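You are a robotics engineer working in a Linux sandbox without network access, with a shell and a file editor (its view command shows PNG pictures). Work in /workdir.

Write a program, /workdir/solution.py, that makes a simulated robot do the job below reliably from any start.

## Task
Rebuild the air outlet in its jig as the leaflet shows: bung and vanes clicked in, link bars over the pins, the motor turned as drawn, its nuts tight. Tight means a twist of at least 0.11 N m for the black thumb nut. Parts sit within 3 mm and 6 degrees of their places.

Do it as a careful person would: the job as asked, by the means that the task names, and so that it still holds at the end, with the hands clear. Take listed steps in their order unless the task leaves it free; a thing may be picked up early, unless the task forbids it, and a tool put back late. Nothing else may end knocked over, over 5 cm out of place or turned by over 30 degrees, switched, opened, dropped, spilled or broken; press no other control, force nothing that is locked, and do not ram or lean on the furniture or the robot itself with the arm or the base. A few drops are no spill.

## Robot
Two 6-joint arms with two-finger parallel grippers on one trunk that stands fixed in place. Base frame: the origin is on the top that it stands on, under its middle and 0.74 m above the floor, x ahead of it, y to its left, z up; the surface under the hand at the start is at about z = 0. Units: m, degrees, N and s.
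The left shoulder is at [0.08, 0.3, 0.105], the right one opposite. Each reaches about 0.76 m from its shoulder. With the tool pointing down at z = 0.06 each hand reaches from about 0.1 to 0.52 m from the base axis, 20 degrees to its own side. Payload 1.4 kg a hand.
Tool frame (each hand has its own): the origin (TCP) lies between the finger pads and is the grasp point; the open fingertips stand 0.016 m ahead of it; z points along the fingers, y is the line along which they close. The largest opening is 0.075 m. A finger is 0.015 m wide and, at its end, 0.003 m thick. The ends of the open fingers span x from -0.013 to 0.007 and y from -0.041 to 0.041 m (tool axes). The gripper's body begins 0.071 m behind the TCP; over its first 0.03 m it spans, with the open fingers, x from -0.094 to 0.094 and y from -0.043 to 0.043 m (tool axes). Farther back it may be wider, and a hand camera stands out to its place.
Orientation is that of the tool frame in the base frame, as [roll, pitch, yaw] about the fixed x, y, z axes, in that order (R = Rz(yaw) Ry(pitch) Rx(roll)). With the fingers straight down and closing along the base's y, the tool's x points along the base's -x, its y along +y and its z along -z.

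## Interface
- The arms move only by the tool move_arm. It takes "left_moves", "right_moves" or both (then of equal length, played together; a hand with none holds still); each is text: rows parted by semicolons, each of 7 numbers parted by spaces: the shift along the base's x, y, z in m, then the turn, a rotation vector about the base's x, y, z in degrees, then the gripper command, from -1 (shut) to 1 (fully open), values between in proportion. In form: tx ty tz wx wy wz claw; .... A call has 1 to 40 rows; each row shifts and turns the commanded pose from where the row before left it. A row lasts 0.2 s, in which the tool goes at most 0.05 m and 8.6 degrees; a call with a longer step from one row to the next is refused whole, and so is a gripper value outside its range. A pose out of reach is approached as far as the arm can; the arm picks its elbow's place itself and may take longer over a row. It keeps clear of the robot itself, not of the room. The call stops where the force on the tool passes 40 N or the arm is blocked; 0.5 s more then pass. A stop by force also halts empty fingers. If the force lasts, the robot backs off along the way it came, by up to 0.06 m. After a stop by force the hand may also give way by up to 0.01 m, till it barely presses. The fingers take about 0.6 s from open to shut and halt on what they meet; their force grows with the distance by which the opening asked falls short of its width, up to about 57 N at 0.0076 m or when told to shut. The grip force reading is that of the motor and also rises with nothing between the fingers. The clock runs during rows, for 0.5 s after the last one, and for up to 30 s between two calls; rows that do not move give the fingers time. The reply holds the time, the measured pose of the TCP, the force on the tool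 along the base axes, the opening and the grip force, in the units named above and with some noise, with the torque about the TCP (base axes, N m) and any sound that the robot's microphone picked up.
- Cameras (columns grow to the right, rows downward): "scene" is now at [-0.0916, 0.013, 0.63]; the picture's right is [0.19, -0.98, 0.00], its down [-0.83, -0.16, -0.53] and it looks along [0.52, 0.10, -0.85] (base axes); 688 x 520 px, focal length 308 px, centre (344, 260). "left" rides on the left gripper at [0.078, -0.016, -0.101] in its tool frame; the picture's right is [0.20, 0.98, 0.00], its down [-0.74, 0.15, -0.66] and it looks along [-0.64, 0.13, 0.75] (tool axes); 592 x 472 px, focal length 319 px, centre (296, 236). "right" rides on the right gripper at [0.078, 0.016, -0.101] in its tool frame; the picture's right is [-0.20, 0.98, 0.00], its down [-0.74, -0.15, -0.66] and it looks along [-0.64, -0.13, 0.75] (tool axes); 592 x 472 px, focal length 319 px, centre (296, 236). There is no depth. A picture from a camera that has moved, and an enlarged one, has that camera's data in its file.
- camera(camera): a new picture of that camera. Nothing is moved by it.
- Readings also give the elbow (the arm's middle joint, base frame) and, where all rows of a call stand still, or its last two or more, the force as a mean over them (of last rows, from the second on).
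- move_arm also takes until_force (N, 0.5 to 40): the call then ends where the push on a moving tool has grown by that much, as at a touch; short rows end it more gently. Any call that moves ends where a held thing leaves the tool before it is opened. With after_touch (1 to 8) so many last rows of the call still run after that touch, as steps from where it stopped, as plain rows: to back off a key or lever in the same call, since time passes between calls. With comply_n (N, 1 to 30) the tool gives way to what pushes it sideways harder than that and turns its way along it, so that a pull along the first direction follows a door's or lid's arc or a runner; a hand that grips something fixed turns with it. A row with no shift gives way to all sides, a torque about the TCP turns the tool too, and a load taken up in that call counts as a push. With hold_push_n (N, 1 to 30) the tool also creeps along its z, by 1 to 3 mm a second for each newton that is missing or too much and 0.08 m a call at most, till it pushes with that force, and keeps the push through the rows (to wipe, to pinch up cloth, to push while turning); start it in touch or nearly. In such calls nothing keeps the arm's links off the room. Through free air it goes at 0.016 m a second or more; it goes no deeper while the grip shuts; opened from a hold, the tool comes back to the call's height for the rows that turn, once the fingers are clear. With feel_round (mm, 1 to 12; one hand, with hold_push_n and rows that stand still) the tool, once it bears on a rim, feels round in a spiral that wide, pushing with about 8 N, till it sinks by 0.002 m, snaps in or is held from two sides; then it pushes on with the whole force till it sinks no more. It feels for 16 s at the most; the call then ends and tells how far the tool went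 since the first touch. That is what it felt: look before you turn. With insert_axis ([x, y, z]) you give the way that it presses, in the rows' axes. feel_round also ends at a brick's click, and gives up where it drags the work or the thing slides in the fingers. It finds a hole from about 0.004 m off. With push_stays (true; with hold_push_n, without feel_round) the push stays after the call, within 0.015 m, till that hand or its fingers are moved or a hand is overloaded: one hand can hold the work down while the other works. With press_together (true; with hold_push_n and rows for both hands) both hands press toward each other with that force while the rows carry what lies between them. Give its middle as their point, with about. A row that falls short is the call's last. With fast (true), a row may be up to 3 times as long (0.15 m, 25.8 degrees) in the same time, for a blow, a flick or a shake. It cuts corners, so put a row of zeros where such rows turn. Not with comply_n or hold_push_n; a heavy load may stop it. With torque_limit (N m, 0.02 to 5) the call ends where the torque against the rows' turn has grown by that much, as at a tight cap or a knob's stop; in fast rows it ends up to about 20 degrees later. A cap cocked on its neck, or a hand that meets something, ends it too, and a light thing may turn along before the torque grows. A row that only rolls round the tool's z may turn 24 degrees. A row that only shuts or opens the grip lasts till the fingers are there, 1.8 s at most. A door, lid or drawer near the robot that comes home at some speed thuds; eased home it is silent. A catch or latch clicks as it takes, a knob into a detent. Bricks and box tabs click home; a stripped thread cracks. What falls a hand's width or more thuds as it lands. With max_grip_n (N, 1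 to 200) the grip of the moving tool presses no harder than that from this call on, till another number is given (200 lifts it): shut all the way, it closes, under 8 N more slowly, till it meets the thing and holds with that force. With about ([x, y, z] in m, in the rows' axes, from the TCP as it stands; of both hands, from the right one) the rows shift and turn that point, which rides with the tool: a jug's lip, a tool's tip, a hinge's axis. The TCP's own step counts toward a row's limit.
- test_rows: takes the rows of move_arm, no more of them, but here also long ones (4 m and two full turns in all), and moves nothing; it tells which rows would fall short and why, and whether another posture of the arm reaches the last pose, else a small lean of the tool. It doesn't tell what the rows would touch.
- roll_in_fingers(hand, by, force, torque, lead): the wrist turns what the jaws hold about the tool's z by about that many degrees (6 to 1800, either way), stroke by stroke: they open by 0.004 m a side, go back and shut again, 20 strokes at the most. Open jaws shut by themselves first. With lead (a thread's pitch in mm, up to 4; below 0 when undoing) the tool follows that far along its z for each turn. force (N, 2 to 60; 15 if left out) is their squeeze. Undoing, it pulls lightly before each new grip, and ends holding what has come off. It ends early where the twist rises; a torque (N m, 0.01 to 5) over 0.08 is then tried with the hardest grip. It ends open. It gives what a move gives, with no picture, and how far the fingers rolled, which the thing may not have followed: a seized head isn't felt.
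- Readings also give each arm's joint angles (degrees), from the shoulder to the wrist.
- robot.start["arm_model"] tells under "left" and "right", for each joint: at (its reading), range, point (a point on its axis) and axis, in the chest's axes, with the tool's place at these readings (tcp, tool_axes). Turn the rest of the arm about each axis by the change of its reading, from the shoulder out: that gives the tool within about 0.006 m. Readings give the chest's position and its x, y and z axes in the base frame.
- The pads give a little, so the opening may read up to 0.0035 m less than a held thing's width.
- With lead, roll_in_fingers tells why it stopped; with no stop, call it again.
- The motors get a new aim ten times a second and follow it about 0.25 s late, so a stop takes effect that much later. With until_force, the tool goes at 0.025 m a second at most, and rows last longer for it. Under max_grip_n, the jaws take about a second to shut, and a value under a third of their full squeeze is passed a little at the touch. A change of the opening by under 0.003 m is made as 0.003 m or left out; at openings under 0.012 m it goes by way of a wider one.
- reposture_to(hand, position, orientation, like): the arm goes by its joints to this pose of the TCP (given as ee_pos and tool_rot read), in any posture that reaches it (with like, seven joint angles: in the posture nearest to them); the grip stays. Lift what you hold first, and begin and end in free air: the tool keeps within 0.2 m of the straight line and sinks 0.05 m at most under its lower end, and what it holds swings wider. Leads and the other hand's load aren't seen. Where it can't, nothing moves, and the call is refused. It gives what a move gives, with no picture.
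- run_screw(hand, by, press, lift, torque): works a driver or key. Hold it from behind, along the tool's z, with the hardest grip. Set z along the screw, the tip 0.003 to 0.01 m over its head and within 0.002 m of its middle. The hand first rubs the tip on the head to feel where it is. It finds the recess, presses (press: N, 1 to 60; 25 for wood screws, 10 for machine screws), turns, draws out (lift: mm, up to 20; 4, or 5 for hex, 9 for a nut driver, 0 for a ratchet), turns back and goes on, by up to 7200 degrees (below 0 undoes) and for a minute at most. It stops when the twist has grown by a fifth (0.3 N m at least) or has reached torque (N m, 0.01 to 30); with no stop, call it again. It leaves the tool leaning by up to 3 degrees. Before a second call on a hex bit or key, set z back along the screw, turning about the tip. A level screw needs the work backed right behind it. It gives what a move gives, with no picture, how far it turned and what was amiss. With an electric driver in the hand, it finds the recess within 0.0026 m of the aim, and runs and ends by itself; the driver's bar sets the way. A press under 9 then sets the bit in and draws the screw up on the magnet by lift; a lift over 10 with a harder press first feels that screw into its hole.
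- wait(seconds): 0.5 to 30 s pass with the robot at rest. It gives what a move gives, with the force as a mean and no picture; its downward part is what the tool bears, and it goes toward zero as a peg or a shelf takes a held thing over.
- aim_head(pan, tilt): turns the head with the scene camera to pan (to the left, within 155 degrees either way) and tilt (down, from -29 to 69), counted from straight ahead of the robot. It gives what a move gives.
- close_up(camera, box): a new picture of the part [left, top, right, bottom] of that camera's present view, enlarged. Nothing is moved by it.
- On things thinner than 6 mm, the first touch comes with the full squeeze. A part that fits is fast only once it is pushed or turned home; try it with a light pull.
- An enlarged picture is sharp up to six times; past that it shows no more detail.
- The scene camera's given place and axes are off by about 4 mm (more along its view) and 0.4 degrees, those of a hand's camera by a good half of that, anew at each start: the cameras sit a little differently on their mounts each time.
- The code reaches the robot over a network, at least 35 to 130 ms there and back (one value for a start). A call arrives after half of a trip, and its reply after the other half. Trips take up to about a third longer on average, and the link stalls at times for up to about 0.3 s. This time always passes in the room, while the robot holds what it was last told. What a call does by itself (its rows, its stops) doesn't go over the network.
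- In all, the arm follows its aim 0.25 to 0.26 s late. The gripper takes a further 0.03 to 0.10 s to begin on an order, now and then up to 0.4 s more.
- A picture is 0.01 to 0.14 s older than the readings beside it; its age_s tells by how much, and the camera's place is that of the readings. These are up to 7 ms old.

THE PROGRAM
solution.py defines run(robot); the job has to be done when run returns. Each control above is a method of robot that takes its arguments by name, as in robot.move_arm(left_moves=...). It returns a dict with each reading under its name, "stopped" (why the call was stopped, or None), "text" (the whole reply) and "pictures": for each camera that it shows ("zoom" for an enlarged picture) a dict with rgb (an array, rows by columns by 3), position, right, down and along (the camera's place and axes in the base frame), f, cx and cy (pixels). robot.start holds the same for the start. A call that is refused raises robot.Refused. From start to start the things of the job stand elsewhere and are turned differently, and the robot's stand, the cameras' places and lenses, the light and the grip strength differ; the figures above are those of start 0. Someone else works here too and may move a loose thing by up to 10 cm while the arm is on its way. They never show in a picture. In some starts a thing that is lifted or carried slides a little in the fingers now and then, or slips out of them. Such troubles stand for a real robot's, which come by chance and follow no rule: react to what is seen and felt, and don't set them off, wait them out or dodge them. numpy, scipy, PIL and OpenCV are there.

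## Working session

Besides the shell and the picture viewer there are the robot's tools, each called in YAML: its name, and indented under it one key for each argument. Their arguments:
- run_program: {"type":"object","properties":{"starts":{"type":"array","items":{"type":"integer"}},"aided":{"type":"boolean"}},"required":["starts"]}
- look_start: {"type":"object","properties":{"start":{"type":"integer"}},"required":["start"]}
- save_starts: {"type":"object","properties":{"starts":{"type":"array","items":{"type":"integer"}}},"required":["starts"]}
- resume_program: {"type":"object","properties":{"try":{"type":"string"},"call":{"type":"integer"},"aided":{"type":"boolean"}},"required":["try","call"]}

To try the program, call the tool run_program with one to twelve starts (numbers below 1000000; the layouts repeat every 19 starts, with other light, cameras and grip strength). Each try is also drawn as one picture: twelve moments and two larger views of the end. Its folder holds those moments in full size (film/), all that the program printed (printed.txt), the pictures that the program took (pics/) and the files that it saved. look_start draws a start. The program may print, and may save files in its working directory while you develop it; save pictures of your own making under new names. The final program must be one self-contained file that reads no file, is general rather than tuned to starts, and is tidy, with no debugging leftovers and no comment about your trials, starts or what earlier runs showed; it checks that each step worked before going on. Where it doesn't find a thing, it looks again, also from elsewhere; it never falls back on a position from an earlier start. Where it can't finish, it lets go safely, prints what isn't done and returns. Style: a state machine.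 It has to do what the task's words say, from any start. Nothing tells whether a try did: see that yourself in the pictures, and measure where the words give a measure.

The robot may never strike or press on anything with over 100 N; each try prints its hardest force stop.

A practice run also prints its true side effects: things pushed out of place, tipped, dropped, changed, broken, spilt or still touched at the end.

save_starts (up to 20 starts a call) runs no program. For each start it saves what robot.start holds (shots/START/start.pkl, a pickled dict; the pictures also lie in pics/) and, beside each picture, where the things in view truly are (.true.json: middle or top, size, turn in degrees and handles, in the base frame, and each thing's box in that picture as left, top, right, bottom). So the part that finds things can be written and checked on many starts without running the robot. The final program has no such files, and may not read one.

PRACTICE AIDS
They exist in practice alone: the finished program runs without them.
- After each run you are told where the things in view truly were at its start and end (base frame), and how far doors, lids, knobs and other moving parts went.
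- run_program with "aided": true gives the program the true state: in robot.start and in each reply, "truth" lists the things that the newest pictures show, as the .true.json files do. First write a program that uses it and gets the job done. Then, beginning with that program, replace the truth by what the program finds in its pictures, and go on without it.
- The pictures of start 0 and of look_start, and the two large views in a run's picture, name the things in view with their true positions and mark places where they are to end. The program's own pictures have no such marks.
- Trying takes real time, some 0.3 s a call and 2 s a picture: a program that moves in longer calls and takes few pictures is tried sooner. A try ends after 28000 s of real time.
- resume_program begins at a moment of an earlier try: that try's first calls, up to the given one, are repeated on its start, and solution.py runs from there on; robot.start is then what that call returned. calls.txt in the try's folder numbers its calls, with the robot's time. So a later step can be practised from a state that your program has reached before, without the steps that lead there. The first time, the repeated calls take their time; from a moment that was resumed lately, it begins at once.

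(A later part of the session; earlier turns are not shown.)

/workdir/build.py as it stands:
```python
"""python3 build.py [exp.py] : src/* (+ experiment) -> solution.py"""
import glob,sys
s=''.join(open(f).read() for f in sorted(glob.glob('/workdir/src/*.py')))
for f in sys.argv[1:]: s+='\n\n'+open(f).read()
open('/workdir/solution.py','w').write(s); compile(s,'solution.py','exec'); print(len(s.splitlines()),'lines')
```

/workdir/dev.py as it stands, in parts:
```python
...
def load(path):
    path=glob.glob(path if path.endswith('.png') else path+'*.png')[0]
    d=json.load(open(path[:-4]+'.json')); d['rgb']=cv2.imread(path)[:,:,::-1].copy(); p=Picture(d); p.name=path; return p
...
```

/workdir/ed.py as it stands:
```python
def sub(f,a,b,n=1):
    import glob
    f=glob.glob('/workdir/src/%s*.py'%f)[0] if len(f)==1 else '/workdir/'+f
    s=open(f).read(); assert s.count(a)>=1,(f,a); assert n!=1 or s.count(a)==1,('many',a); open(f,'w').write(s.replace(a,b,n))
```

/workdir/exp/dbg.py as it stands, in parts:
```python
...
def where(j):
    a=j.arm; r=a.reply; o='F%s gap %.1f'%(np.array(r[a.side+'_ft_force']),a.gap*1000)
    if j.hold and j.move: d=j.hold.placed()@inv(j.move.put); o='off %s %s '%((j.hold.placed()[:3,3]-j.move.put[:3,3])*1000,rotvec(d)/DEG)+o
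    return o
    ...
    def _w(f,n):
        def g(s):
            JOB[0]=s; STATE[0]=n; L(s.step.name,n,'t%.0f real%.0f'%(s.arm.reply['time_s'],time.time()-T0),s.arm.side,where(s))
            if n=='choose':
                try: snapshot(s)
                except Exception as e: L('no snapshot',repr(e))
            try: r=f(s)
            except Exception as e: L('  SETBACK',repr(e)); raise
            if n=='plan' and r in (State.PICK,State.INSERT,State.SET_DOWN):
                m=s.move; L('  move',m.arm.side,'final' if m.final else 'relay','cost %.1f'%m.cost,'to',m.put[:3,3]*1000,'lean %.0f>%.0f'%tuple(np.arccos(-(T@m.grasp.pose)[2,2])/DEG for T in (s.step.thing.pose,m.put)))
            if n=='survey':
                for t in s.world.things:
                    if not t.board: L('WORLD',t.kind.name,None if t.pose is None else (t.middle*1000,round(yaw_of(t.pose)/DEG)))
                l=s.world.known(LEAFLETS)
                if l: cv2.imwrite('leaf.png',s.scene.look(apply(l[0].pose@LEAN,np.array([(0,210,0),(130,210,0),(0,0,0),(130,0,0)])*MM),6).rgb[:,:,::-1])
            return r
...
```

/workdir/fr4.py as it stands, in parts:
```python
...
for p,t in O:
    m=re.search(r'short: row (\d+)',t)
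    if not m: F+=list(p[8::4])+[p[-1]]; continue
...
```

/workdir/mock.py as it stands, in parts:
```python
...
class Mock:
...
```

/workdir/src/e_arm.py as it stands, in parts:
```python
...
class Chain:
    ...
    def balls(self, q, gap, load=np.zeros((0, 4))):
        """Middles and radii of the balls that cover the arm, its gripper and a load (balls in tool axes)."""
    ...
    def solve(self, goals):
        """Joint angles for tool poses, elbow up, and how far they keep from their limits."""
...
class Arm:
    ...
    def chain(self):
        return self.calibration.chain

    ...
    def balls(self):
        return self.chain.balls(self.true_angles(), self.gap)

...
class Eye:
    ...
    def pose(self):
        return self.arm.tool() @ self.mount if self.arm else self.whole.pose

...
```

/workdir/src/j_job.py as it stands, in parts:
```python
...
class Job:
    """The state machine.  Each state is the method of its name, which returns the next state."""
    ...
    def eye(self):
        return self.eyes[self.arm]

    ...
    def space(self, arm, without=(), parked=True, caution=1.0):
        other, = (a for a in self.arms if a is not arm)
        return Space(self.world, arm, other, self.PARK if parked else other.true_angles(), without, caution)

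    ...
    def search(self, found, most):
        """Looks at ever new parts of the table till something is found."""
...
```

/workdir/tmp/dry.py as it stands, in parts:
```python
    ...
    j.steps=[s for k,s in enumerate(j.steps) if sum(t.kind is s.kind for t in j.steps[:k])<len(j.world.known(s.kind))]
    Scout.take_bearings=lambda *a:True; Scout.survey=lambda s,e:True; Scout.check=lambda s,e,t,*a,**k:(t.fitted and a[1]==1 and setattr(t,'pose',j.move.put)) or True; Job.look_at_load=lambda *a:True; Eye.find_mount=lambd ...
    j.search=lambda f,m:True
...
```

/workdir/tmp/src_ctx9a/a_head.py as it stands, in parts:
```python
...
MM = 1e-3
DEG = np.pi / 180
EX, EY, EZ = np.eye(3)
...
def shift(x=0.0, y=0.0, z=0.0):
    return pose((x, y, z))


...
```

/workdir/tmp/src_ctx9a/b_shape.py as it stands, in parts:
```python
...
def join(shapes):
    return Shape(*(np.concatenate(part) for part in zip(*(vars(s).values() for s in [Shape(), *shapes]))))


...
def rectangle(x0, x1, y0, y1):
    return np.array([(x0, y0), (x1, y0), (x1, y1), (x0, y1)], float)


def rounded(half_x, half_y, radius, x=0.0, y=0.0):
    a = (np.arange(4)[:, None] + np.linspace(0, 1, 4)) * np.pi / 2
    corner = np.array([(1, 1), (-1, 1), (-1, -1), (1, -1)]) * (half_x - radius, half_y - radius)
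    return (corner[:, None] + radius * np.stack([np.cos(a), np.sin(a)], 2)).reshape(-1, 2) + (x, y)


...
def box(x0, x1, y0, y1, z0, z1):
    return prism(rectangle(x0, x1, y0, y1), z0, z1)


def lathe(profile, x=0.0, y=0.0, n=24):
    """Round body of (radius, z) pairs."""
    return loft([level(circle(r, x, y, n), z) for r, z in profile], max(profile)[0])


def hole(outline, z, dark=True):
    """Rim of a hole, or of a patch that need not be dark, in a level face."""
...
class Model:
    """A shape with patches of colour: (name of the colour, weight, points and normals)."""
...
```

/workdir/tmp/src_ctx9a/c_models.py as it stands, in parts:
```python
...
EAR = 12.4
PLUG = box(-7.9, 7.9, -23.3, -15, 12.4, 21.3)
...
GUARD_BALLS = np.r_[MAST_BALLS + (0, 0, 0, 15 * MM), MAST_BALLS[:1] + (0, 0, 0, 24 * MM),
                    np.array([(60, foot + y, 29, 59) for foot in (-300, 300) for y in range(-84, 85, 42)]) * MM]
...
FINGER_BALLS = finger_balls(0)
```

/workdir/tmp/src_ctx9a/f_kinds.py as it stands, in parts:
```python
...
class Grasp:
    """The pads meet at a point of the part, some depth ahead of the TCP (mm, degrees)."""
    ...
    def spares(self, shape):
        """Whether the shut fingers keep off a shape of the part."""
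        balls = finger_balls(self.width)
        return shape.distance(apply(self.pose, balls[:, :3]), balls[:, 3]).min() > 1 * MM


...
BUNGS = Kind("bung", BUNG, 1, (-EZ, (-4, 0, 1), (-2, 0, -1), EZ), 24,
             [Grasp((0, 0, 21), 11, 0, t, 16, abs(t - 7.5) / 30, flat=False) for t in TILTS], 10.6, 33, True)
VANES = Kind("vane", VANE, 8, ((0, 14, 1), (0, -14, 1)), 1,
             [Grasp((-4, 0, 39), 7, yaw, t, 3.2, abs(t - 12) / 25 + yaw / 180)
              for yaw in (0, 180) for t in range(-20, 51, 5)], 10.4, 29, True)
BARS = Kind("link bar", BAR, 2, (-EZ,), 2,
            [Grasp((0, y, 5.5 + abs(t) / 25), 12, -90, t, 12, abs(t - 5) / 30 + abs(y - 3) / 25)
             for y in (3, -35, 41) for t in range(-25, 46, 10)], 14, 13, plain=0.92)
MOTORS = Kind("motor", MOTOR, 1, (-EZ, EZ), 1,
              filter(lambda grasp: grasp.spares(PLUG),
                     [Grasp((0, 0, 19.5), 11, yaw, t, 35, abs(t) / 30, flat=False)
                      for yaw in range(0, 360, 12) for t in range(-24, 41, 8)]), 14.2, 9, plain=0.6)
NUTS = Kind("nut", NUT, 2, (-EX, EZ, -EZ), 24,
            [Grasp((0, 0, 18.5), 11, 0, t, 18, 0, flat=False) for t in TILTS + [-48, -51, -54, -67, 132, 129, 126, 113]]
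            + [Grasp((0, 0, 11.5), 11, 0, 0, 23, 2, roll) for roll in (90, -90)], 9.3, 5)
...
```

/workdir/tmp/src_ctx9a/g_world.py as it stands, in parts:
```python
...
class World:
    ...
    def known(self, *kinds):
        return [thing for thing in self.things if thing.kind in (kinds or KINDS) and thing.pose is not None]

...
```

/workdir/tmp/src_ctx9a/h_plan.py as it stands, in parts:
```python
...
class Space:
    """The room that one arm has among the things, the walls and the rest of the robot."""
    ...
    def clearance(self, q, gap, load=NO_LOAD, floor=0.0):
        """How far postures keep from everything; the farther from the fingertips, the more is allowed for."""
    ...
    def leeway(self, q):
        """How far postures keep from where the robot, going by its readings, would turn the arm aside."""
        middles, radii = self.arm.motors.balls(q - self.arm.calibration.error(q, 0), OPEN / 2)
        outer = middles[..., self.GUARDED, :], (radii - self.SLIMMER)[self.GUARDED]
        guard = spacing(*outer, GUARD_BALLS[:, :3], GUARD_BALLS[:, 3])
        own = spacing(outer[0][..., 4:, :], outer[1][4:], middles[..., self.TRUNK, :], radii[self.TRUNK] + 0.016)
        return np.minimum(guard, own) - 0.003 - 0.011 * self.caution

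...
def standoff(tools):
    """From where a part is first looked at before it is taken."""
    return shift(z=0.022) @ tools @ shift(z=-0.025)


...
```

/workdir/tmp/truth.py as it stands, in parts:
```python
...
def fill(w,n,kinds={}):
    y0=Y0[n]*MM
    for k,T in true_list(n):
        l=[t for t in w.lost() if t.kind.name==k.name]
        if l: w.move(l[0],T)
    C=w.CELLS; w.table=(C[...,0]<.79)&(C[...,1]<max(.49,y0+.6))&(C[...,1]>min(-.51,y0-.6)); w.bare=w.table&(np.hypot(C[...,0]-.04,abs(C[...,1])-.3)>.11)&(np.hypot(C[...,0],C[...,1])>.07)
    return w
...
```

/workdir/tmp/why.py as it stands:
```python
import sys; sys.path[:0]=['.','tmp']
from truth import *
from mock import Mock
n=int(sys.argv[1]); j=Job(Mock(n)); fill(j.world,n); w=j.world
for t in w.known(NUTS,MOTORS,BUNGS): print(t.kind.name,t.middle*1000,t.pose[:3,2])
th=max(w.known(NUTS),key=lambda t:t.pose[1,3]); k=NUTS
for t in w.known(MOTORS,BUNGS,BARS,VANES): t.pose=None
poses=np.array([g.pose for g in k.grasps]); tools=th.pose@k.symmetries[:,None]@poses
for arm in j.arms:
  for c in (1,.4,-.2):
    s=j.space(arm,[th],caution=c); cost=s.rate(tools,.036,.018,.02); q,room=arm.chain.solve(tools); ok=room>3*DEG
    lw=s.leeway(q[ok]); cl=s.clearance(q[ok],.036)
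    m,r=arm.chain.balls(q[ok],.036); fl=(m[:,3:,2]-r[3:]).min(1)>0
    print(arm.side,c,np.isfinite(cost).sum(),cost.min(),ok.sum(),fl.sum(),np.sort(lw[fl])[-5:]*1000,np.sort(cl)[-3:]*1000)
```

```bash
cd /workdir && cat > fr7.py <<'E'
import io,contextlib
with contextlib.redirect_stdout(io.StringIO()): from fr4 import *
from scipy.optimize import minimize
np.set_printoptions(precision=1,suppress=True,linewidth=200)
N=pickle.load(open('runs/030_start11/tr.pkl','rb')); NB=[];NF=[];NX=[]
print(collections.Counter(re.sub(r'[-\d.]+','#',o[5])[:100] for o in N).most_common(8))
for yaw,tilt,roll,lw,q,t in N:
    m=re.search(r'short: row (\d+)',t)
    if not m: NF.append(q[-1]); continue
    k=int(m.group(1))-16
    if 'body' in t and k>=0: NX.append(q[k])
QB=np.array([b[1] for b in B]); QF=np.array(F)[::2]
def keep(Q): return Q[c.balls(Q,.0375)[0][:,:,1].max(1)<.1]
QB,QF=keep(QB),keep(QF); NF=np.array(NF); NX=np.array(NX); print(len(QB),len(QF),len(NF),len(NX))
def table(Q):
    m,r=c.balls(Q,.0375); O=np.r_[GUARD_BALLS]; k=np.r_[7:28,28:88:5]; r2=(r-Space.SLIMMER)[k]
    g=np.linalg.norm(m[:,k,None]-O[:,:3],axis=-1)-r2[:,None]-O[:,3]
    own=np.linalg.norm(m[:,k[4:],None]-m[:,None,:7],axis=-1)-r2[4:,None]-r[:7]-.016
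    return g*1000,own*1000
for name,Q in (('bound',QB),('free',QF),('newfree',NF),('newblocked',NX)):
    g,own=table(Q); P=[0,1,5,50,90,95,99,100]
    print(name)
    for tag,v in (('all',np.minimum(g.min((1,2)),own.min((1,2)))),('no fingers',np.minimum(g[:,:21].min((1,2)),own[:,:17].min((1,2)))),('fingers-cap',g[:,21:,15:].min((1,2))),('fingers-mast',g[:,21:,:15].min((1,2))),('fingers-own',own[:,17:].min((1,2))),('body-cap',g[:,:21,15:].min((1,2))),('body-own',own[:,:17].min((1,2)))): print('  ',tag,np.percentile(v,P))
g,own=table(QB); nf=np.minimum(g[:,:21].min((1,2)),own[:,:17].min((1,2)))
for i in np.where(nf>7)[0]: print(nf[i].round(),'cap',g[i,21:,15:].min(1).round(),'mast',g[i,21:,:15].min().round(),'own',own[i,17:].min().round())
print(FINGER_BALLS[::5]*1000)
E
python3 fr7.py | cut -c1-170 | head -90
```

```text
[('every row is in reach', 105), ("right hand would fall short: row #, #, #, #, # (row #: the arm would meet the robot's body; short by", 74), ("right hand would fall sho
1254 6451 105 123
bound
   all [-36.8 -31.1 -22.2  -7.1   0.2   2.    5.   10.3]
   no fingers [-34.3 -27.7 -19.2  -4.8  11.2  19.3  37.4  55.1]
   fingers-cap [-36.8 -20.9  -8.5  47.4 148.  178.5 256.7 359.6]
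   fingers-mast [-34.5 -20.8  -5.  115.9 336.8 350.2 397.8 433.4]
   fingers-own [-28.1 -13.2  -6.6  34.8 186.  209.7 248.  281.9]
   body-cap [-26.4  -8.3   4.7  63.8 154.4 188.3 239.7 303.1]
   body-own [-33.7 -24.3 -15.5   0.8 142.7 161.5 184.2 196.4]
free
   all [-36.8 -15.1  -3.5  45.  109.  133.4 175.2 196.4]
   no fingers [-32.6 -12.7  -1.1  48.2 111.6 136.  175.8 196.4]
   fingers-cap [-36.8  -1.   22.  123.5 234.  273.8 351.9 497.3]
   fingers-mast [-20.9   3.8  27.2 169.2 403.6 439.8 500.1 642.3]
   fingers-own [-24.    0.8  18.2 107.1 210.  236.8 283.4 346.1]
   body-cap [-24.7  12.5  38.9 117.  207.1 236.1 282.2 302.9]
   body-own [-32.6  -9.    1.7  66.9 155.6 172.9 194.9 196.4]
newfree
   all [-24.6 -22.8 -22.  -15.2  -4.3  -2.4  -1.3  -1.1]
   no fingers [-13.9 -12.3  -3.4  15.3  27.8  31.8  34.8  36.3]
   fingers-cap [-24.6 -22.8 -22.  -15.2  -4.3  -2.4  -1.3  -1.1]
   fingers-mast [335.3 335.4 335.7 345.9 352.8 355.  355.8 356.1]
   fingers-own [26.5 28.7 33.3 48.2 60.  61.6 63.9 64.5]
   body-cap [-1.3 -0.2  5.4 24.5 36.3 38.5 40.2 41.2]
   body-own [-13.9 -12.3  -3.4  18.7  44.8  47.8  56.4  61.9]
newblocked
   all [-27.2 -27.1 -26.7 -22.6 -15.9 -10.1  -5.5  -4.2]
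   no fingers [-24.6 -21.5 -16.3   7.1  32.4  37.6  42.7  45.9]
   fingers-cap [-27.2 -27.1 -26.7 -22.6 -13.9  -6.2   0.5   2.4]
   fingers-mast [316.6 320.7 326.2 336.2 342.5 349.4 353.5 355. ]
   fingers-own [ 4.3  8.7 13.9 28.9 41.7 45.4 50.7 54. ]
   body-cap [ 1.3  5.   9.2 35.  46.  48.  50.2 51.9]
   body-own [-24.6 -21.5 -16.3   7.7  35.7  41.8  50.2  51. ]
10.0 cap [160. 190. 167. 184. 152. 189. 157. 196. 164. 174. 176. 191.] mast -23.0 own 170.0
9.0 cap [194. 184. 193. 193. 198. 193. 209. 193. 211. 210. 212. 218.] mast 2.0 own 211.0
11.0 cap [139. 126. 149. 122. 139. 130. 147. 142. 154. 118. 141. 140.] mast -6.0 own 157.0
12.0 cap [52. 18. 55. 24. 61. 29. 66. 32. 77. 47. 84. 47.] mast 287.0 own -6.0
18.0 cap [-5. 32. -0. 35.  5. 41. 11. 48. 23. 60. 40. 74.] mast 343.0 own 30.0
25.0 cap [12. -1. 13.  9. 27. 14. 31. 21. 41. 45. 54. 55.] mast 314.0 own -8.0
24.0 cap [ 77.  60.  87.  65.  89.  73.  99.  84. 116.  88. 136. 105.] mast 235.0 own -3.0
32.0 cap [177. 139. 179. 141. 183. 143. 186. 146. 192. 147. 186. 150.] mast -6.0 own 152.0
27.0 cap [42. 28. 47. 36. 57. 45. 65. 56. 79. 72. 96. 88.] mast 116.0 own 1.0
37.0 cap [131. 101. 137. 101. 137. 108. 144. 117. 156. 110. 172. 125.] mast -5.0 own 132.0
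9.0 cap [49. 10. 47.  6. 47.  2. 46.  1. 48. -1. 54. -1.] mast 334.0 own 31.0
12.0 cap [27. 12. 33. 21. 42. 30. 50. 42. 65. 57. 83. 73.] mast 317.0 own -2.0
23.0 cap [203. 184. 212. 188. 215. 198. 221. 210. 228. 210. 240. 229.] mast -4.0 own 225.0
42.0 cap [270. 303. 264. 305. 268. 302. 264. 299. 255. 313. 246. 307.] mast -9.0 own 201.0
19.0 cap [-19. -37. -13. -34. -12. -22.  -4.  -7.  12.  -2.  32.  19.] mast 325.0 own 32.0
14.0 cap [-6. 32. -2. 35.  2. 40.  8. 47. 19. 58. 29. 71.] mast 293.0 own 31.0
28.0 cap [140. 134. 152. 135. 147. 145. 157. 160. 150. 146. 130. 170.] mast -10.0 own 179.0
7.0 cap [143. 153. 153. 158. 140. 154. 148. 148. 161. 166. 166. 160.] mast -8.0 own 185.0
9.0 cap [170. 150. 179. 149. 173. 158. 182. 169. 197. 152. 217. 173.] mast 0.0 own 149.0
18.0 cap [147. 137. 140. 144. 156. 141. 154. 137. 149. 167. 144. 157.] mast -2.0 own 209.0
10.0 cap [-15.  10.  -5.  16.   1.  24.  11.  35.  27.  48.  48.  65.] mast 73.0 own 29.0
8.0 cap [128. 135. 140. 130. 126. 139. 135. 151. 150. 126. 171. 151.] mast -6.0 own 153.0
15.0 cap [ 75.  59.  85.  62.  86.  71.  95.  82. 113.  82. 134. 100.] mast 228.0 own -3.0
20.0 cap [27. -5. 32. -5. 31.  3. 37. 14. 50. 11. 67. 30.] mast 343.0 own 45.0
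10.0 cap [104. 132.  97. 135. 105. 133. 101. 130.  93. 149.  87. 145.] mast 1.0 own 223.0
14.0 cap [166. 159. 168. 153. 162. 159. 168. 169. 180. 138. 191. 158.] mast -6.0 own 157.0
9.0 cap [37. 67. 28. 65. 30. 61. 23. 57. 10. 68.  2. 63.] mast 355.0 own 45.0
50.0 cap [222. 187. 213. 186. 220. 178. 214. 168. 205. 176. 195. 152.] mast -18.0 own 138.0
11.0 cap [ 90.  64.  98.  63.  95.  71. 102.  82. 116.  71. 134.  90.] mast -1.0 own 102.0
14.0 cap [114. 114. 123. 108. 109. 115. 116. 126. 129.  96. 148. 119.] mast 0.0 own 133.0
18.0 cap [-3. 34.  3. 38.  6. 43. 13. 51. 25. 62. 43. 76.] mast 82.0 own 33.0
16.0 cap [46.  8. 47. 11. 52. 15. 56. 22. 64. 32. 77. 41.] mast 60.0 own 14.0
17.0 cap [-3. 36. -5. 36. -5. 37. -5. 40. -2. 48. 10. 56.] mast 359.0 own 56.0
21.0 cap [-29.  -6. -18.  -2. -14.   7.  -3.  19.  15.  29.  37.  48.] mast 338.0 own 42.0
11.0 cap [28. 33. 40. 38. 42. 50. 54. 64. 72. 66. 95. 89.] mast 167.0 own -6.0
11.0 cap [20. 38. 29. 46. 36. 55. 46. 66. 62. 80. 81. 98.] mast 121.0 own -6.0
11.0 cap [344. 316. 352. 315. 348. 322. 355. 330. 368. 315. 384. 328.] mast -7.0 own 179.0
15.0 cap [112. 114. 123. 110. 110. 118. 119. 131. 134. 105. 155. 130.] mast -7.0 own 139.0
9.0 cap [47. 12. 50.  8. 46. 12. 50. 20. 59.  7. 73. 22.] mast 88.0 own 23.0
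7.0 cap [ 98.  58.  99.  58. 101.  61. 104.  65. 111.  63. 121.  68.] mast -7.0 own 95.0
12.0 cap [-18. -20. -13. -11.  -2.  -3.   5.   8.  19.  27.  38.  42.] mast 104.0 own -3.0
25.0 cap [27. -4. 31.  2. 37. 10. 43. 20. 55. 32. 71. 46.] mast 90.0 own 23.0
31.0 cap [176. 140. 169. 141. 177. 135. 173. 127. 166. 140. 160. 121.] mast -26.0 own 131.0
11.0 cap [37.  0. 40.  1. 42.  7. 46. 16. 56. 17. 71. 31.] mast 62.0 own 21.0
35.0 cap [32. -4. 35. -4. 36.  3. 41. 12. 52. 12. 67. 28.] mast 359.0 own 38.0
34.0 cap [136.  98. 138.  99. 140. 102. 144. 108. 153. 105. 154. 112.] mast -18.0 own 141.0
16.0 cap [-37. -33. -28. -29. -25. -19. -16.  -6.   1.   4.  23.  23.] mast 322.0 own 30.0
14.0 cap [208. 212. 220. 216. 206. 224. 215. 233. 230. 212. 250. 236.] mast -5.0 own 203.0
20.0 cap [154. 155. 145. 151. 158. 159. 154. 156. 143. 144. 132. 168.] mast -16.0 own 183.0
8.0 cap [-9.  4. -8. 12.  7. 18. 12. 25. 23. 47. 39. 58.] mast 117.0 own -13.0
8.0 cap [-2. 38. -3. 38. -2. 40. -1. 44.  3. 52. 16. 61.] mast 349.0 own 26.0
10.0 cap [29. 21. 39. 28. 43. 39. 53. 53. 71. 61. 92. 80.] mast 291.0 own -4.0
20.0 cap [ -7. -26.   0. -28.  -3. -17.   4.  -2.  20.  -5.  40.  19.] mast 338.0 own 44.0
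23.0 cap [-15.   7.  -3.  12.   0.  22.  11.  34.  29.  43.  51.  63.] mast 331.0 own 32.0
8.0 cap [ 78.  47.  83.  52.  88.  59.  94.  65. 107.  73. 119.  82.] mast 232.0 own -3.0
13.0 cap [41.  1. 39. -2. 40. -4. 40. -2. 45. -2. 54.  3.] mast 339.0 own 37.0
```

```bash
cd /workdir && cat > fr8.py <<'E'
import io,contextlib
with contextlib.redirect_stdout(io.StringIO()): exec(open('fr7.py').read().split('def table')[0])
k=np.r_[7:28,28:88:5]; fz=FINGER_BALLS[::5,2]
def prep(Q):
    m,r=c.balls(Q,.0375); r2=(r-Space.SLIMMER)[k]
    mast=(np.linalg.norm(m[:,k,None]-GUARD_BALLS[:15,:3],axis=-1)-GUARD_BALLS[:15,3]).min(2)
    own=(np.linalg.norm(m[:,k,None]-m[:,None,:7],axis=-1)-r[:7]-.016).min(2); own[:,:4]=1
    return m[:,k],r2,np.minimum(mast,own)
QF=QF[(c.balls(QF,.0375)[0][:,28:,2].min(1)>0)]; QB=QB[(c.balls(QB,.0375)[0][:,28:,2].min(1)>0)]
P=[prep(Q) for Q in (QB,QF,NF,NX)]
def clear(x,P):
    m,r,rest=P; r=r.copy(); r[21:]+=np.interp(fz,[-.054,.015],x[4:6])*MM
    d=m-np.array([x[0],-300,x[2]])*MM; d[...,1]=np.maximum(0,abs(d[...,1])-x[1]*MM)
    cap=np.linalg.norm(d,axis=-1)-x[3]*MM
    return (np.minimum(cap,rest)-r).min(1)*1000
def loss(x):
    b,f,nf,nx=(clear(x,p) for p in P)
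    return np.mean(np.where(b>0,np.sqrt(b**2+4)*2,np.sqrt(b**2+4)*.5))+3*np.mean(np.maximum(0,-f))+.3*np.mean(np.maximum(0,-nf-4))+.3*np.mean(np.maximum(0,nx+2))
def show(x):
    print(x,'%.3f'%loss(x))
    for p,n in zip(P,('bound','free','nf','nx')): print('  ',n,np.percentile(clear(x,p),[0,1,10,50,90,95,99,100]))
x=np.array([60,84,29,59,0,0.]); show(x)
for x in ([60,84,29,59,0,0.],[60,60,35,55,5,0.]):
    r=minimize(loss,x,method='Nelder-Mead',options=dict(maxfev=500,initial_simplex=np.r_[[x],x+8*np.eye(6)])); show(r.x)
E
python3 fr8.py
```

```text
[60. 84. 29. 59.  0.  0.] 9.716
   bound [-36.8 -31.1 -17.5  -7.    0.2   2.    5.   10. ]
   free [-36.8 -15.    2.3  45.1 109.2 134.  175.5 196.4]
   nf [-24.6 -22.8 -21.4 -15.2  -4.3  -2.4  -1.3  -1.1]
   nx [-27.2 -27.1 -26.2 -22.6 -15.9 -10.1  -5.5  -4.2]
[61.7 89.7 45.8 44.7 -4.8 -1.5] 7.059
   bound [-34.3 -28.7 -16.5  -6.    2.2   4.5   8.6  14.2]
   free [-32.6 -13.8   2.9  45.9 109.3 133.8 175.5 196.4]
   nf [-13.9 -13.8  -8.6   2.2  11.6  14.   16.5  17. ]
   nx [-24.6 -22.  -20.1 -17.1  -7.3  -5.3  -2.7  -1.3]
[57.7 72.2 43.5 59.2 -3.  -3.5] 7.156
   bound [-34.3 -28.2 -16.2  -6.1   2.2   4.6   8.5  14.7]
   free [-33.9 -14.6   3.   46.  109.4 134.  175.5 196.4]
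   nf [-13.9 -12.3  -6.8   1.7  11.8  14.6  16.9  17.3]
   nx [-24.6 -21.5 -16.  -13.7  -7.3  -5.3  -3.   -1.3]
```

```bash
cd /workdir && python3 - <<'E'
from ed import sub
sub('c','[(60, foot + y, 29, 59) for foot in (-300, 300) for y in range(-84, 85, 42)]','[(60, foot + y, 44, 53) for foot in (-300, 300) for y in range(-80, 81, 40)]')
sub('h','np.repeat([12, 0, 25, 0], [15, 9, 4, 60])','np.repeat([12, 0, 25, 3], [15, 9, 4, 60])')
sub('f','grasp.spares(PLUG)','grasp.spares(PLUG + EARS)')
sub('c','''MOTOR = Model(
    join([lathe([(16.15, 0), (17.45, 1.7), (17.45, 21), (16.75, 22)], n=36), PLUG,
          hole(rectangle(-4, 4, -9, 13), 22, dark=False)]
         + [box(*sorted((16 * k, 33 * k)), -6.1, 6.1, 11, EAR) + hole(rounded(2.65, 2.65, 2, 27 * k), EAR)
            for k in (1, -1)]),''','''EARS = join(box(*sorted((16 * k, 33 * k)), -6.1, 6.1, 11, EAR) + hole(rounded(2.65, 2.65, 2, 27 * k), EAR)
            for k in (1, -1))
MOTOR = Model(
    join([lathe([(16.15, 0), (17.45, 1.7), (17.45, 21), (16.75, 22)], n=36), PLUG, EARS,
          hole(rectangle(-4, 4, -9, 13), 22, dark=False)]),''')
E
python3 tmp/why.py 11 | tail -3; python3 - <<'E'
from dev import *
import collections
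C=collections.defaultdict(list)
for g in MOTORS.grasps: C[round(np.degrees(np.arctan2(-g.pose[0,1],g.pose[1,1])))].append(round(np.degrees(np.arcsin(np.cross(g.pose[:3,1],EZ)@g.pose[:3,2]))))
print(len(MOTORS.grasps)); [print(k,v) for k,v in sorted(C.items())]
E
python3 dry.py 11 4 | cut -c1-900
```

```text
right 1 0 inf 225 19 [-27.56 -25.26 -22.24 -10.42  -6.24] [-18.84 -10.42  -6.99]
right 0.4 0 inf 225 19 [-20.96 -18.66 -15.64  -3.82   0.36] [-12.42  -3.82  -3.39]
right -0.2 0 inf 225 19 [-14.36 -12.06  -9.04   2.78   6.96] [-7.96  0.21  1.38]
76
-132 [24, 32, 40]
-120 [-8, 0, 8, 40]
-108 [-24, -16, -8, 0, 8]
-96 [-24, -16, -8, 0, 8]
-84 [-24, -16, -8, 0, 8]
-72 [-24, -16, -8, 0, 8]
-60 [-8, 0, 8, 40]
-48 [24, 32, 40]
48 [-8, 0, 8, 16, 24]
60 [-24, -16, -8, 0, 8, 40]
72 [-24, -16, -8, 0, 8]
84 [-24, -16, -8, 0, 8]
96 [-24, -16, -8, 0, 8]
108 [-24, -16, -8, 0, 8]
120 [-24, -16, -8, 0, 8, 40]
132 [-8, 0, 8, 16, 24]
nut 1, plan: no hand can bring it to its place
Not done: nut 1, nut 2
11: | bu r(401,-460 l14)>(253,155 l14) c2.0 vl10 c0.2 vl10 c0.4 vl14 c0.6 vr14 c0.8 vr10 c0.1 vr10 c0.1 vr10 c0.1 vr10 c0.1 | li l(280,360 l4)>(285,67 l4) c0.1 | li l(232,348 l14)>(285,-98 l14) c1.4 | mo r(303,-330 l7)>(267,-221 l7) c1.0 t6 sim322 calls 177
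nut 2, press: it stands -6 mm over its seat and 6 mm beside it
The outlet is rebuilt.
4: | bu r(520,-459 l14)>(302,5 l14) c1.5 vl14 c1.1 vl19 c1.7 vr19 c1.2 vr14 c1.0 vr10 c0.2 vr10 c0.1 vr10 c0.1 vr10 c0.1 | li l(227,216 l14)>(335,-80 l14) c1.8 | li r(262,178 l25)>(335,-263 l25) c2.9 | mo r(437,-699 l40)>(314,-379 l40) c6.0 | nu r(237,-486 l0)>(163,-146 l0) c4.7 | nu r(167,-152 l41)>(340,-380 l48) c1.9 | nu r(81,-592 l0)>(163,-146 l0) c4.2 | nu r(166,-151 l35)>(283,-377 l54) c1.5 t19 sim540 calls 277
```

```bash
cd /workdir && python3 - <<'E'
from ed import sub
sub('f','''              filter(lambda grasp: grasp.spares(PLUG + EARS),
                     [Grasp((0, 0, 19.5), 11, yaw, t, 35, abs(t) / 30, flat=False)
                      for yaw in range(0, 360, 12) for t in range(-24, 41, 8)]), 14.2, 9, plain=0.6)''','''              [Grasp((0, -2.9, 19.5), 11, yaw, t, 40.7, abs(t) / 30) for yaw in (0, 180) for t in range(-24, 41, 8)]
              + [grasp for yaw in range(0, 360, 12) for t in range(-24, 41, 8)
                 if (grasp := Grasp((0, 0, 19.5), 11, yaw, t, 35, 1 + abs(t) / 30, flat=False)).spares(PLUG + EARS)],
              14.2, 9, plain=0.6)''')
E
cat > tmp/why3.py <<'E'
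import sys; sys.path[:0]=['.','tmp']
from truth import *
from mock import Mock
np.set_printoptions(precision=1,suppress=True,linewidth=200)
n=11; j=Job(Mock(n)); fill(j.world,n); w=j.world
th=max(w.known(NUTS),key=lambda t:t.pose[1,3]); arm=j.arms[1]; k=NUTS
for t in w.known(MOTORS,BUNGS,BARS,VANES): t.pose=None
s=j.space(arm,[th],caution=-.2)
poses=np.array([g.pose for g in k.grasps]); tools=(th.pose@k.symmetries[:,None]@poses).reshape(-1,4,4); op=np.tile([g.opening for g in k.grasps],24)
st=np.array([tools, tools @ shift(z=-0.03), shift(z=.02) @ tools, standoff(tools)]); q,room=arm.chain.solve(st)
cl=np.array([s.clearance(x,op) for x in q]); ok=room[0]>0
for i in sorted(np.where(ok)[0],key=lambda i:-cl[0,i])[:6]: print(i%len(poses),tools[i,:3,2].round(2),'room',room[:,i]/DEG,'clear',cl[:,i]*1000,'lee',s.leeway(q[:,i])*1000,q[0,i]/DEG)
E
python3 tmp/why3.py
```

```text
33 [ 0.   0.3 -1. ] room [27.6 20.2 22.4 16. ] clear [ 1.4  5.2 -1.6  4.7] lee [ 2.8  5.2 -1.6  4.7] [-83.4  -0.1 134.5  60.4  87.3  10.2]
33 [ 0.   0.5 -0.9] room [19.7 12.7 15.   8.9] clear [  0.2 -14.8   0.  -12.3] lee [ 7.  12.9  0.   9.1] [-85.   15.9 125.5  68.3  85.5   7.8]
30 [-0.6  0.4 -0.7] room [ 4.3  0.4  2.2 -3.6] clear [ -8.    4.7 -15.9   2.7] lee [ -8.    4.7 -15.9   2.7] [-68.2  13.2 127.3  81.  110.7 113.7]
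5 [-0.2  0.5 -0.8] room [15.9  9.1 11.1  5. ] clear [ -8.   -1.  -16.6  -1.2] lee [ -8.   -1.  -16.6  -1.2] [-63.5  12.8 128.3  72.1  88.7 -63.9]
29 [-0.6  0.4 -0.7] room [ 2.1 -0.5  1.3 -4.5] clear [ -8.    5.4 -15.8   3.1] lee [ -8.    5.4 -15.8   3.1] [-66.1  14.7 126.8  82.  112.  115.9]
4 [-0.5  0.3 -0.8] room [21.  13.8 15.9  9.6] clear [ -8.3  -2.8 -16.7  -4.1] lee [ -8.3  -2.8 -16.7  -4.1] [-49.   11.6 132.9  67.  101.2 -45.9]
```

```bash
cd /workdir && python3 - <<'E'
from ed import sub
sub('f','''[Grasp((0, 0, 11.5), 11, 0, 0, 23, 2, roll) for roll in (90, -90)], 9.3, 5)''','''[Grasp((0, 0, 11.5), 11, 0, t, 23, 2, roll) for roll in (90, -90) for t in (0, 7.5)], 9.3, 5)''')
sub('h','radii + self.caution * np.minimum(0.35 * radii, 6 * MM)','radii + max(self.caution, -0.2) * np.minimum(0.35 * radii, 6 * MM)')
sub('j','(1, 0.4, -0.2)','(1, 0.4, -0.2, -1)')
E
(python3 dry.py 11 0 1 2 3 4 5 6 7 8 > tmp/d1.txt 2>&1 & python3 dry.py 9 10 12 13 14 15 16 17 18 > tmp/d2.txt 2>&1; wait); cat tmp/d1.txt tmp/d2.txt | sed -E 's/^([0-9]+:).*\| li[^|]*\| mo/\1 mo/' | grep -v rebuilt | cut -c1-330
```

```text
11: mo r(306,-332 l0)>(268,-225 l0) c0.1 | nu r(90,-432 l22)>(121,-99 l7) c6.3 | nu r(126,-111 l35)>(295,-231 l54) c1.5 | nu r(414,-541 l36)>(241,-231 l54) c2.0 t15 sim501 calls 258
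nut 1, press: it stands -9 mm over its seat and 7 mm beside it
nut 1, press: it stands -9 mm over its seat and 7 mm beside it
nut 1, press: it stands -9 mm over its seat and 7 mm beside it
nut 1, press: it stands -9 mm over its seat and 7 mm beside it
nut 1, press: it stands -9 mm over its seat and 7 mm beside it
nut 2, press: it stands -8 mm over its seat and 7 mm beside it
nut 2, press: it stands -7 mm over its seat and 7 mm beside it
0: mo r(370,-339 l0)>(318,-125 l0) c0.1 | nu r(508,-108 l14)>(156,-42 l15) c6.0 | nu r(148,-46 l35)>(345,-131 l54) c1.5 | nu r(160,-54 l41)>(347,-130 l48) c4.2 | nu r(222,-186 l36)>(282,-120 l54) c1.4 t45 sim603 calls 325
1: mo r(397,-396 l0)>(268,-225 l0) c0.1 | nu r(523,-302 l39)>(292,-231 l50) c2.4 | nu r(386,-541 l0)>(166,-556 l0) c5.5 | nu r(172,-553 l38)>(241,-231 l50) c1.9 t13 sim495 calls 257
nut 2, press: it stands -7 mm over its seat and 7 mm beside it
nut 2, press: it stands -7 mm over its seat and 6 mm beside it
2: mo r(160,-156 l0)>(318,-135 l0) c0.1 | nu r(398,-261 l0)>(163,-46 l0) c4.0 | nu r(166,-51 l35)>(347,-141 l54) c1.5 | nu r(518,-287 l0)>(163,-146 l0) c5.3 | nu r(166,-151 l35)>(282,-130 l54) c1.5 t24 sim546 calls 293
nut 1, press: it stands -16 mm over its seat and 8 mm beside it
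nut 1, press: it stands -17 mm over its seat and 8 mm beside it
nut 1, press: it stands -17 mm over its seat and 8 mm beside it
nut 1, press: it stands -17 mm over its seat and 8 mm beside it
nut 1, press: it stands -9 mm over its seat and 8 mm beside it
nut 2, press: it stands -7 mm over its seat and 7 mm beside it
3: mo r(460,-384 l7)>(318,-174 l7) c2.4 | nu l(153,-191 l42)>(336,-173 l48) c4.9 | nu l(156,-33 l0)>(153,-43 l0) c4.3 | nu r(147,-46 l38)>(342,-181 l50) c1.7 | nu r(504,-266 l14)>(160,-39 l0) c6.9 | nu r(148,-46 l35)>(282,-170 l54) c1.5 t37 sim583 calls 318
4: mo r(437,-699 l40)>(314,-379 l40) c7.0 | nu r(237,-486 l0)>(163,-146 l0) c4.7 | nu r(167,-152 l41)>(340,-380 l48) c1.9 | nu r(81,-592 l0)>(163,-146 l0) c4.2 | nu r(166,-151 l35)>(283,-377 l54) c1.5 t20 sim533 calls 272
nut 1, press: it stands -13 mm over its seat and 9 mm beside it
nut 1, press: it stands -13 mm over its seat and 7 mm beside it
nut 1, press: it stands -13 mm over its seat and 8 mm beside it
nut 1, press: it stands -13 mm over its seat and 7 mm beside it
nut 1, press: it stands -13 mm over its seat and 9 mm beside it
nut 1, press: it stands -13 mm over its seat and 7 mm beside it
nut 1, press: it stands -13 mm over its seat and 8 mm beside it
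nut 1, press: it stands -13 mm over its seat and 7 mm beside it
Not done: nut 1, nut 2
5: mo r(455,-262 l0)>(268,-75 l0) c1.0 | nu l(156,49 l42)>(286,-73 l48) c2.7 t30 sim433 calls 248
nut 2, press: it stands -7 mm over its seat and 8 mm beside it
6: mo r(154,-386 l15)>(157,-134 l16) c4.5 | mo r(159,-139 l0)>(318,-175 l0) c0.1 | nu r(525,-385 l36)>(345,-181 l54) c3.0 | nu r(293,-421 l36)>(282,-170 l54) c1.4 t11 sim484 calls 262
nut 1, press: it stands -8 mm over its seat and 7 mm beside it
nut 2, press: it stands -7 mm over its seat and 7 mm beside it
7: mo r(124,-450 l7)>(317,-171 l7) c2.0 | nu r(267,-265 l0)>(160,-39 l0) c6.2 | nu r(147,-46 l38)>(342,-181 l50) c1.7 | nu r(474,-285 l0)>(163,-146 l0) c5.0 | nu r(166,-151 l35)>(282,-170 l54) c1.5 t24 sim539 calls 291
nut 1, press: it stands -8 mm over its seat and 7 mm beside it
nut 2, press: it stands -7 mm over its seat and 7 mm beside it
8: mo r(183,-275 l15)>(160,-39 l16) c4.3 | mo r(159,-39 l0)>(318,-175 l0) c0.1 | nu r(472,-293 l0)>(163,-146 l0) c5.3 | nu r(166,-152 l38)>(342,-181 l50) c1.7 | nu r(248,-391 l0)>(163,-146 l0) c4.2 | nu r(166,-151 l35)>(282,-170 l54) c1.5 t24 sim567 calls 302
nut 2, press: it stands -7 mm over its seat and 7 mm beside it
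9: mo r(583,-401 l24)>(153,-140 l24) c6.2 | mo r(159,-140 l0)>(318,-175 l0) c0.1 | nu r(460,-287 l36)>(345,-181 l54) c2.6 | nu r(249,-303 l0)>(163,-46 l0) c4.0 | nu r(166,-51 l35)>(282,-170 l54) c1.5 t25 sim506 calls 275
nut 1, press: it stands -10 mm over its seat and 6 mm beside it
nut 1, press: it stands -9 mm over its seat and 7 mm beside it
nut 2, press: it stands -9 mm over its seat and 6 mm beside it
nut 2, press: it stands -9 mm over its seat and 6 mm beside it
10: mo r(167,-254 l24)>(160,-41 l23) c4.8 | mo r(159,-39 l0)>(318,-75 l0) c0.1 | nu r(546,-93 l22)>(160,-41 l7) c7.9 | nu r(148,-46 l35)>(347,-81 l54) c1.5 | nu r(452,-290 l0)>(163,-46 l0) c4.7 | nu r(166,-51 l35)>(282,-70 l54) c1.5 t24 sim544 calls 290
12: vl14 c0.6 vl14 c0.9 vl19 c1.4 vr19 c1.5 vr10 c0.2 vr10 c0.2 vr10 c0.2 vr10 c0.2 | li l(425,291 l14)>(335,19 l14) c0.7 | li l(475,287 l4)>(160,84 l5) c5.0 | li r(160,75 l5)>(335,-159 l4) c1.0 | nu r(210,-29 l0)>(153,-43 l0) c4.2 | nu r(147,-46 l38)>(342,-281 l50) c1.7 | nu r(522,-494 l23)>(160,-37 l23) c8.5 | nu l(160,-33 l0)
13: mo r(555,-484 l24)>(162,-41 l24) c5.9 | mo r(160,-39 l0)>(318,-275 l0) c0.1 | nu r(239,-359 l0)>(153,-43 l0) c4.2 | nu r(147,-46 l38)>(342,-281 l50) c1.7 t19 sim449 calls 245
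nut 2, press: it stands -7 mm over its seat and 7 mm beside it
14: mo r(273,-402 l0)>(318,-175 l0) c0.1 | nu r(482,-353 l36)>(345,-181 l54) c2.0 | nu r(323,-400 l36)>(282,-170 l54) c1.4 t9 sim429 calls 236
nut 1, press: it stands -8 mm over its seat and 7 mm beside it
nut 2, press: it stands -7 mm over its seat and 7 mm beside it
15: mo r(192,-312 l7)>(159,-38 l8) c3.9 | mo r(159,-39 l0)>(318,-175 l0) c0.1 | nu r(510,-252 l39)>(342,-181 l50) c2.4 | nu r(279,-503 l36)>(282,-170 l54) c1.4 t13 sim491 calls 269
16: mo r(533,-192 l15)>(301,-437 l16) c4.6 | mo r(299,-439 l0)>(268,-175 l0) c0.1 | nu r(332,-327 l36)>(295,-181 l54) c1.4 | nu r(432,-458 l36)>(241,-181 l54) c1.8 t11 sim459 calls 244
nut 1, press: it stands -15 mm over its seat and 8 mm beside it
nut 1, press: it stands -14 mm over its seat and 7 mm beside it
nut 1, press: it stands -15 mm over its seat and 9 mm beside it
nut 1, press: it stands -15 mm over its seat and 7 mm beside it
nut 1, press: it stands -15 mm over its seat and 8 mm beside it
nut 1, press: it stands -15 mm over its seat and 7 mm beside it
nut 1, press: it stands -15 mm over its seat and 9 mm beside it
nut 1, press: it stands -14 mm over its seat and 7 mm beside it
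Not done: nut 1, nut 2
17: mo r(351,-219 l0)>(318,-125 l0) c0.1 | nu r(619,-193 l42)>(160,-40 l42) c11.9 | nu l(160,-25 l41)>(336,-123 l48) c3.7 t43 sim447 calls 258
nut 1, press: it stands -17 mm over its seat and 8 mm beside it
nut 1, press: it stands -17 mm over its seat and 8 mm beside it
nut 1, press: it stands -17 mm over its seat and 8 mm beside it
nut 1, press: it stands -17 mm over its seat and 8 mm beside it
nut 1, press: it stands -8 mm over its seat and 7 mm beside it
nut 2, press: it stands -7 mm over its seat and 6 mm beside it
18: mo l(131,-67 l0)>(159,-39 l0) c2.9 | mo r(159,-39 l0)>(318,-175 l0) c0.1 | nu l(160,-183 l42)>(336,-173 l48) c4.8 | nu l(156,-33 l0)>(153,-43 l0) c4.3 | nu r(147,-46 l38)>(342,-181 l50) c1.7 | nu r(187,-460 l36)>(282,-170 l54) c1.4 t41 sim585 calls 318
```

```bash
cd /workdir && sed -i 's/Eye.find_mount=lambda s:True/Eye.find_mount=lambda s:True; Job.aside=lambda s:0/' dry.py && cp dry.py tmp/dry.py && python3 dry.py 14 | tail -2 | cut -c1-80 && python3 - <<'E'
from ed import sub
sub('exp/dbg.py',"np.arccos(-(T@m.grasp.pose)[2,2])","np.arccos(np.clip(-(T@m.grasp.pose)[2,2],-1,1))")
E
python3 build.py exp/dbg.py
```

```text
The outlet is rebuilt.
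14: vl10 c0.4 vl14 c0.6 vl14 c0.8 vl19 c1.2 vr14 c1.1 vr14 c0.7 vr10 c0.4 vr10 c
2361 lines
```

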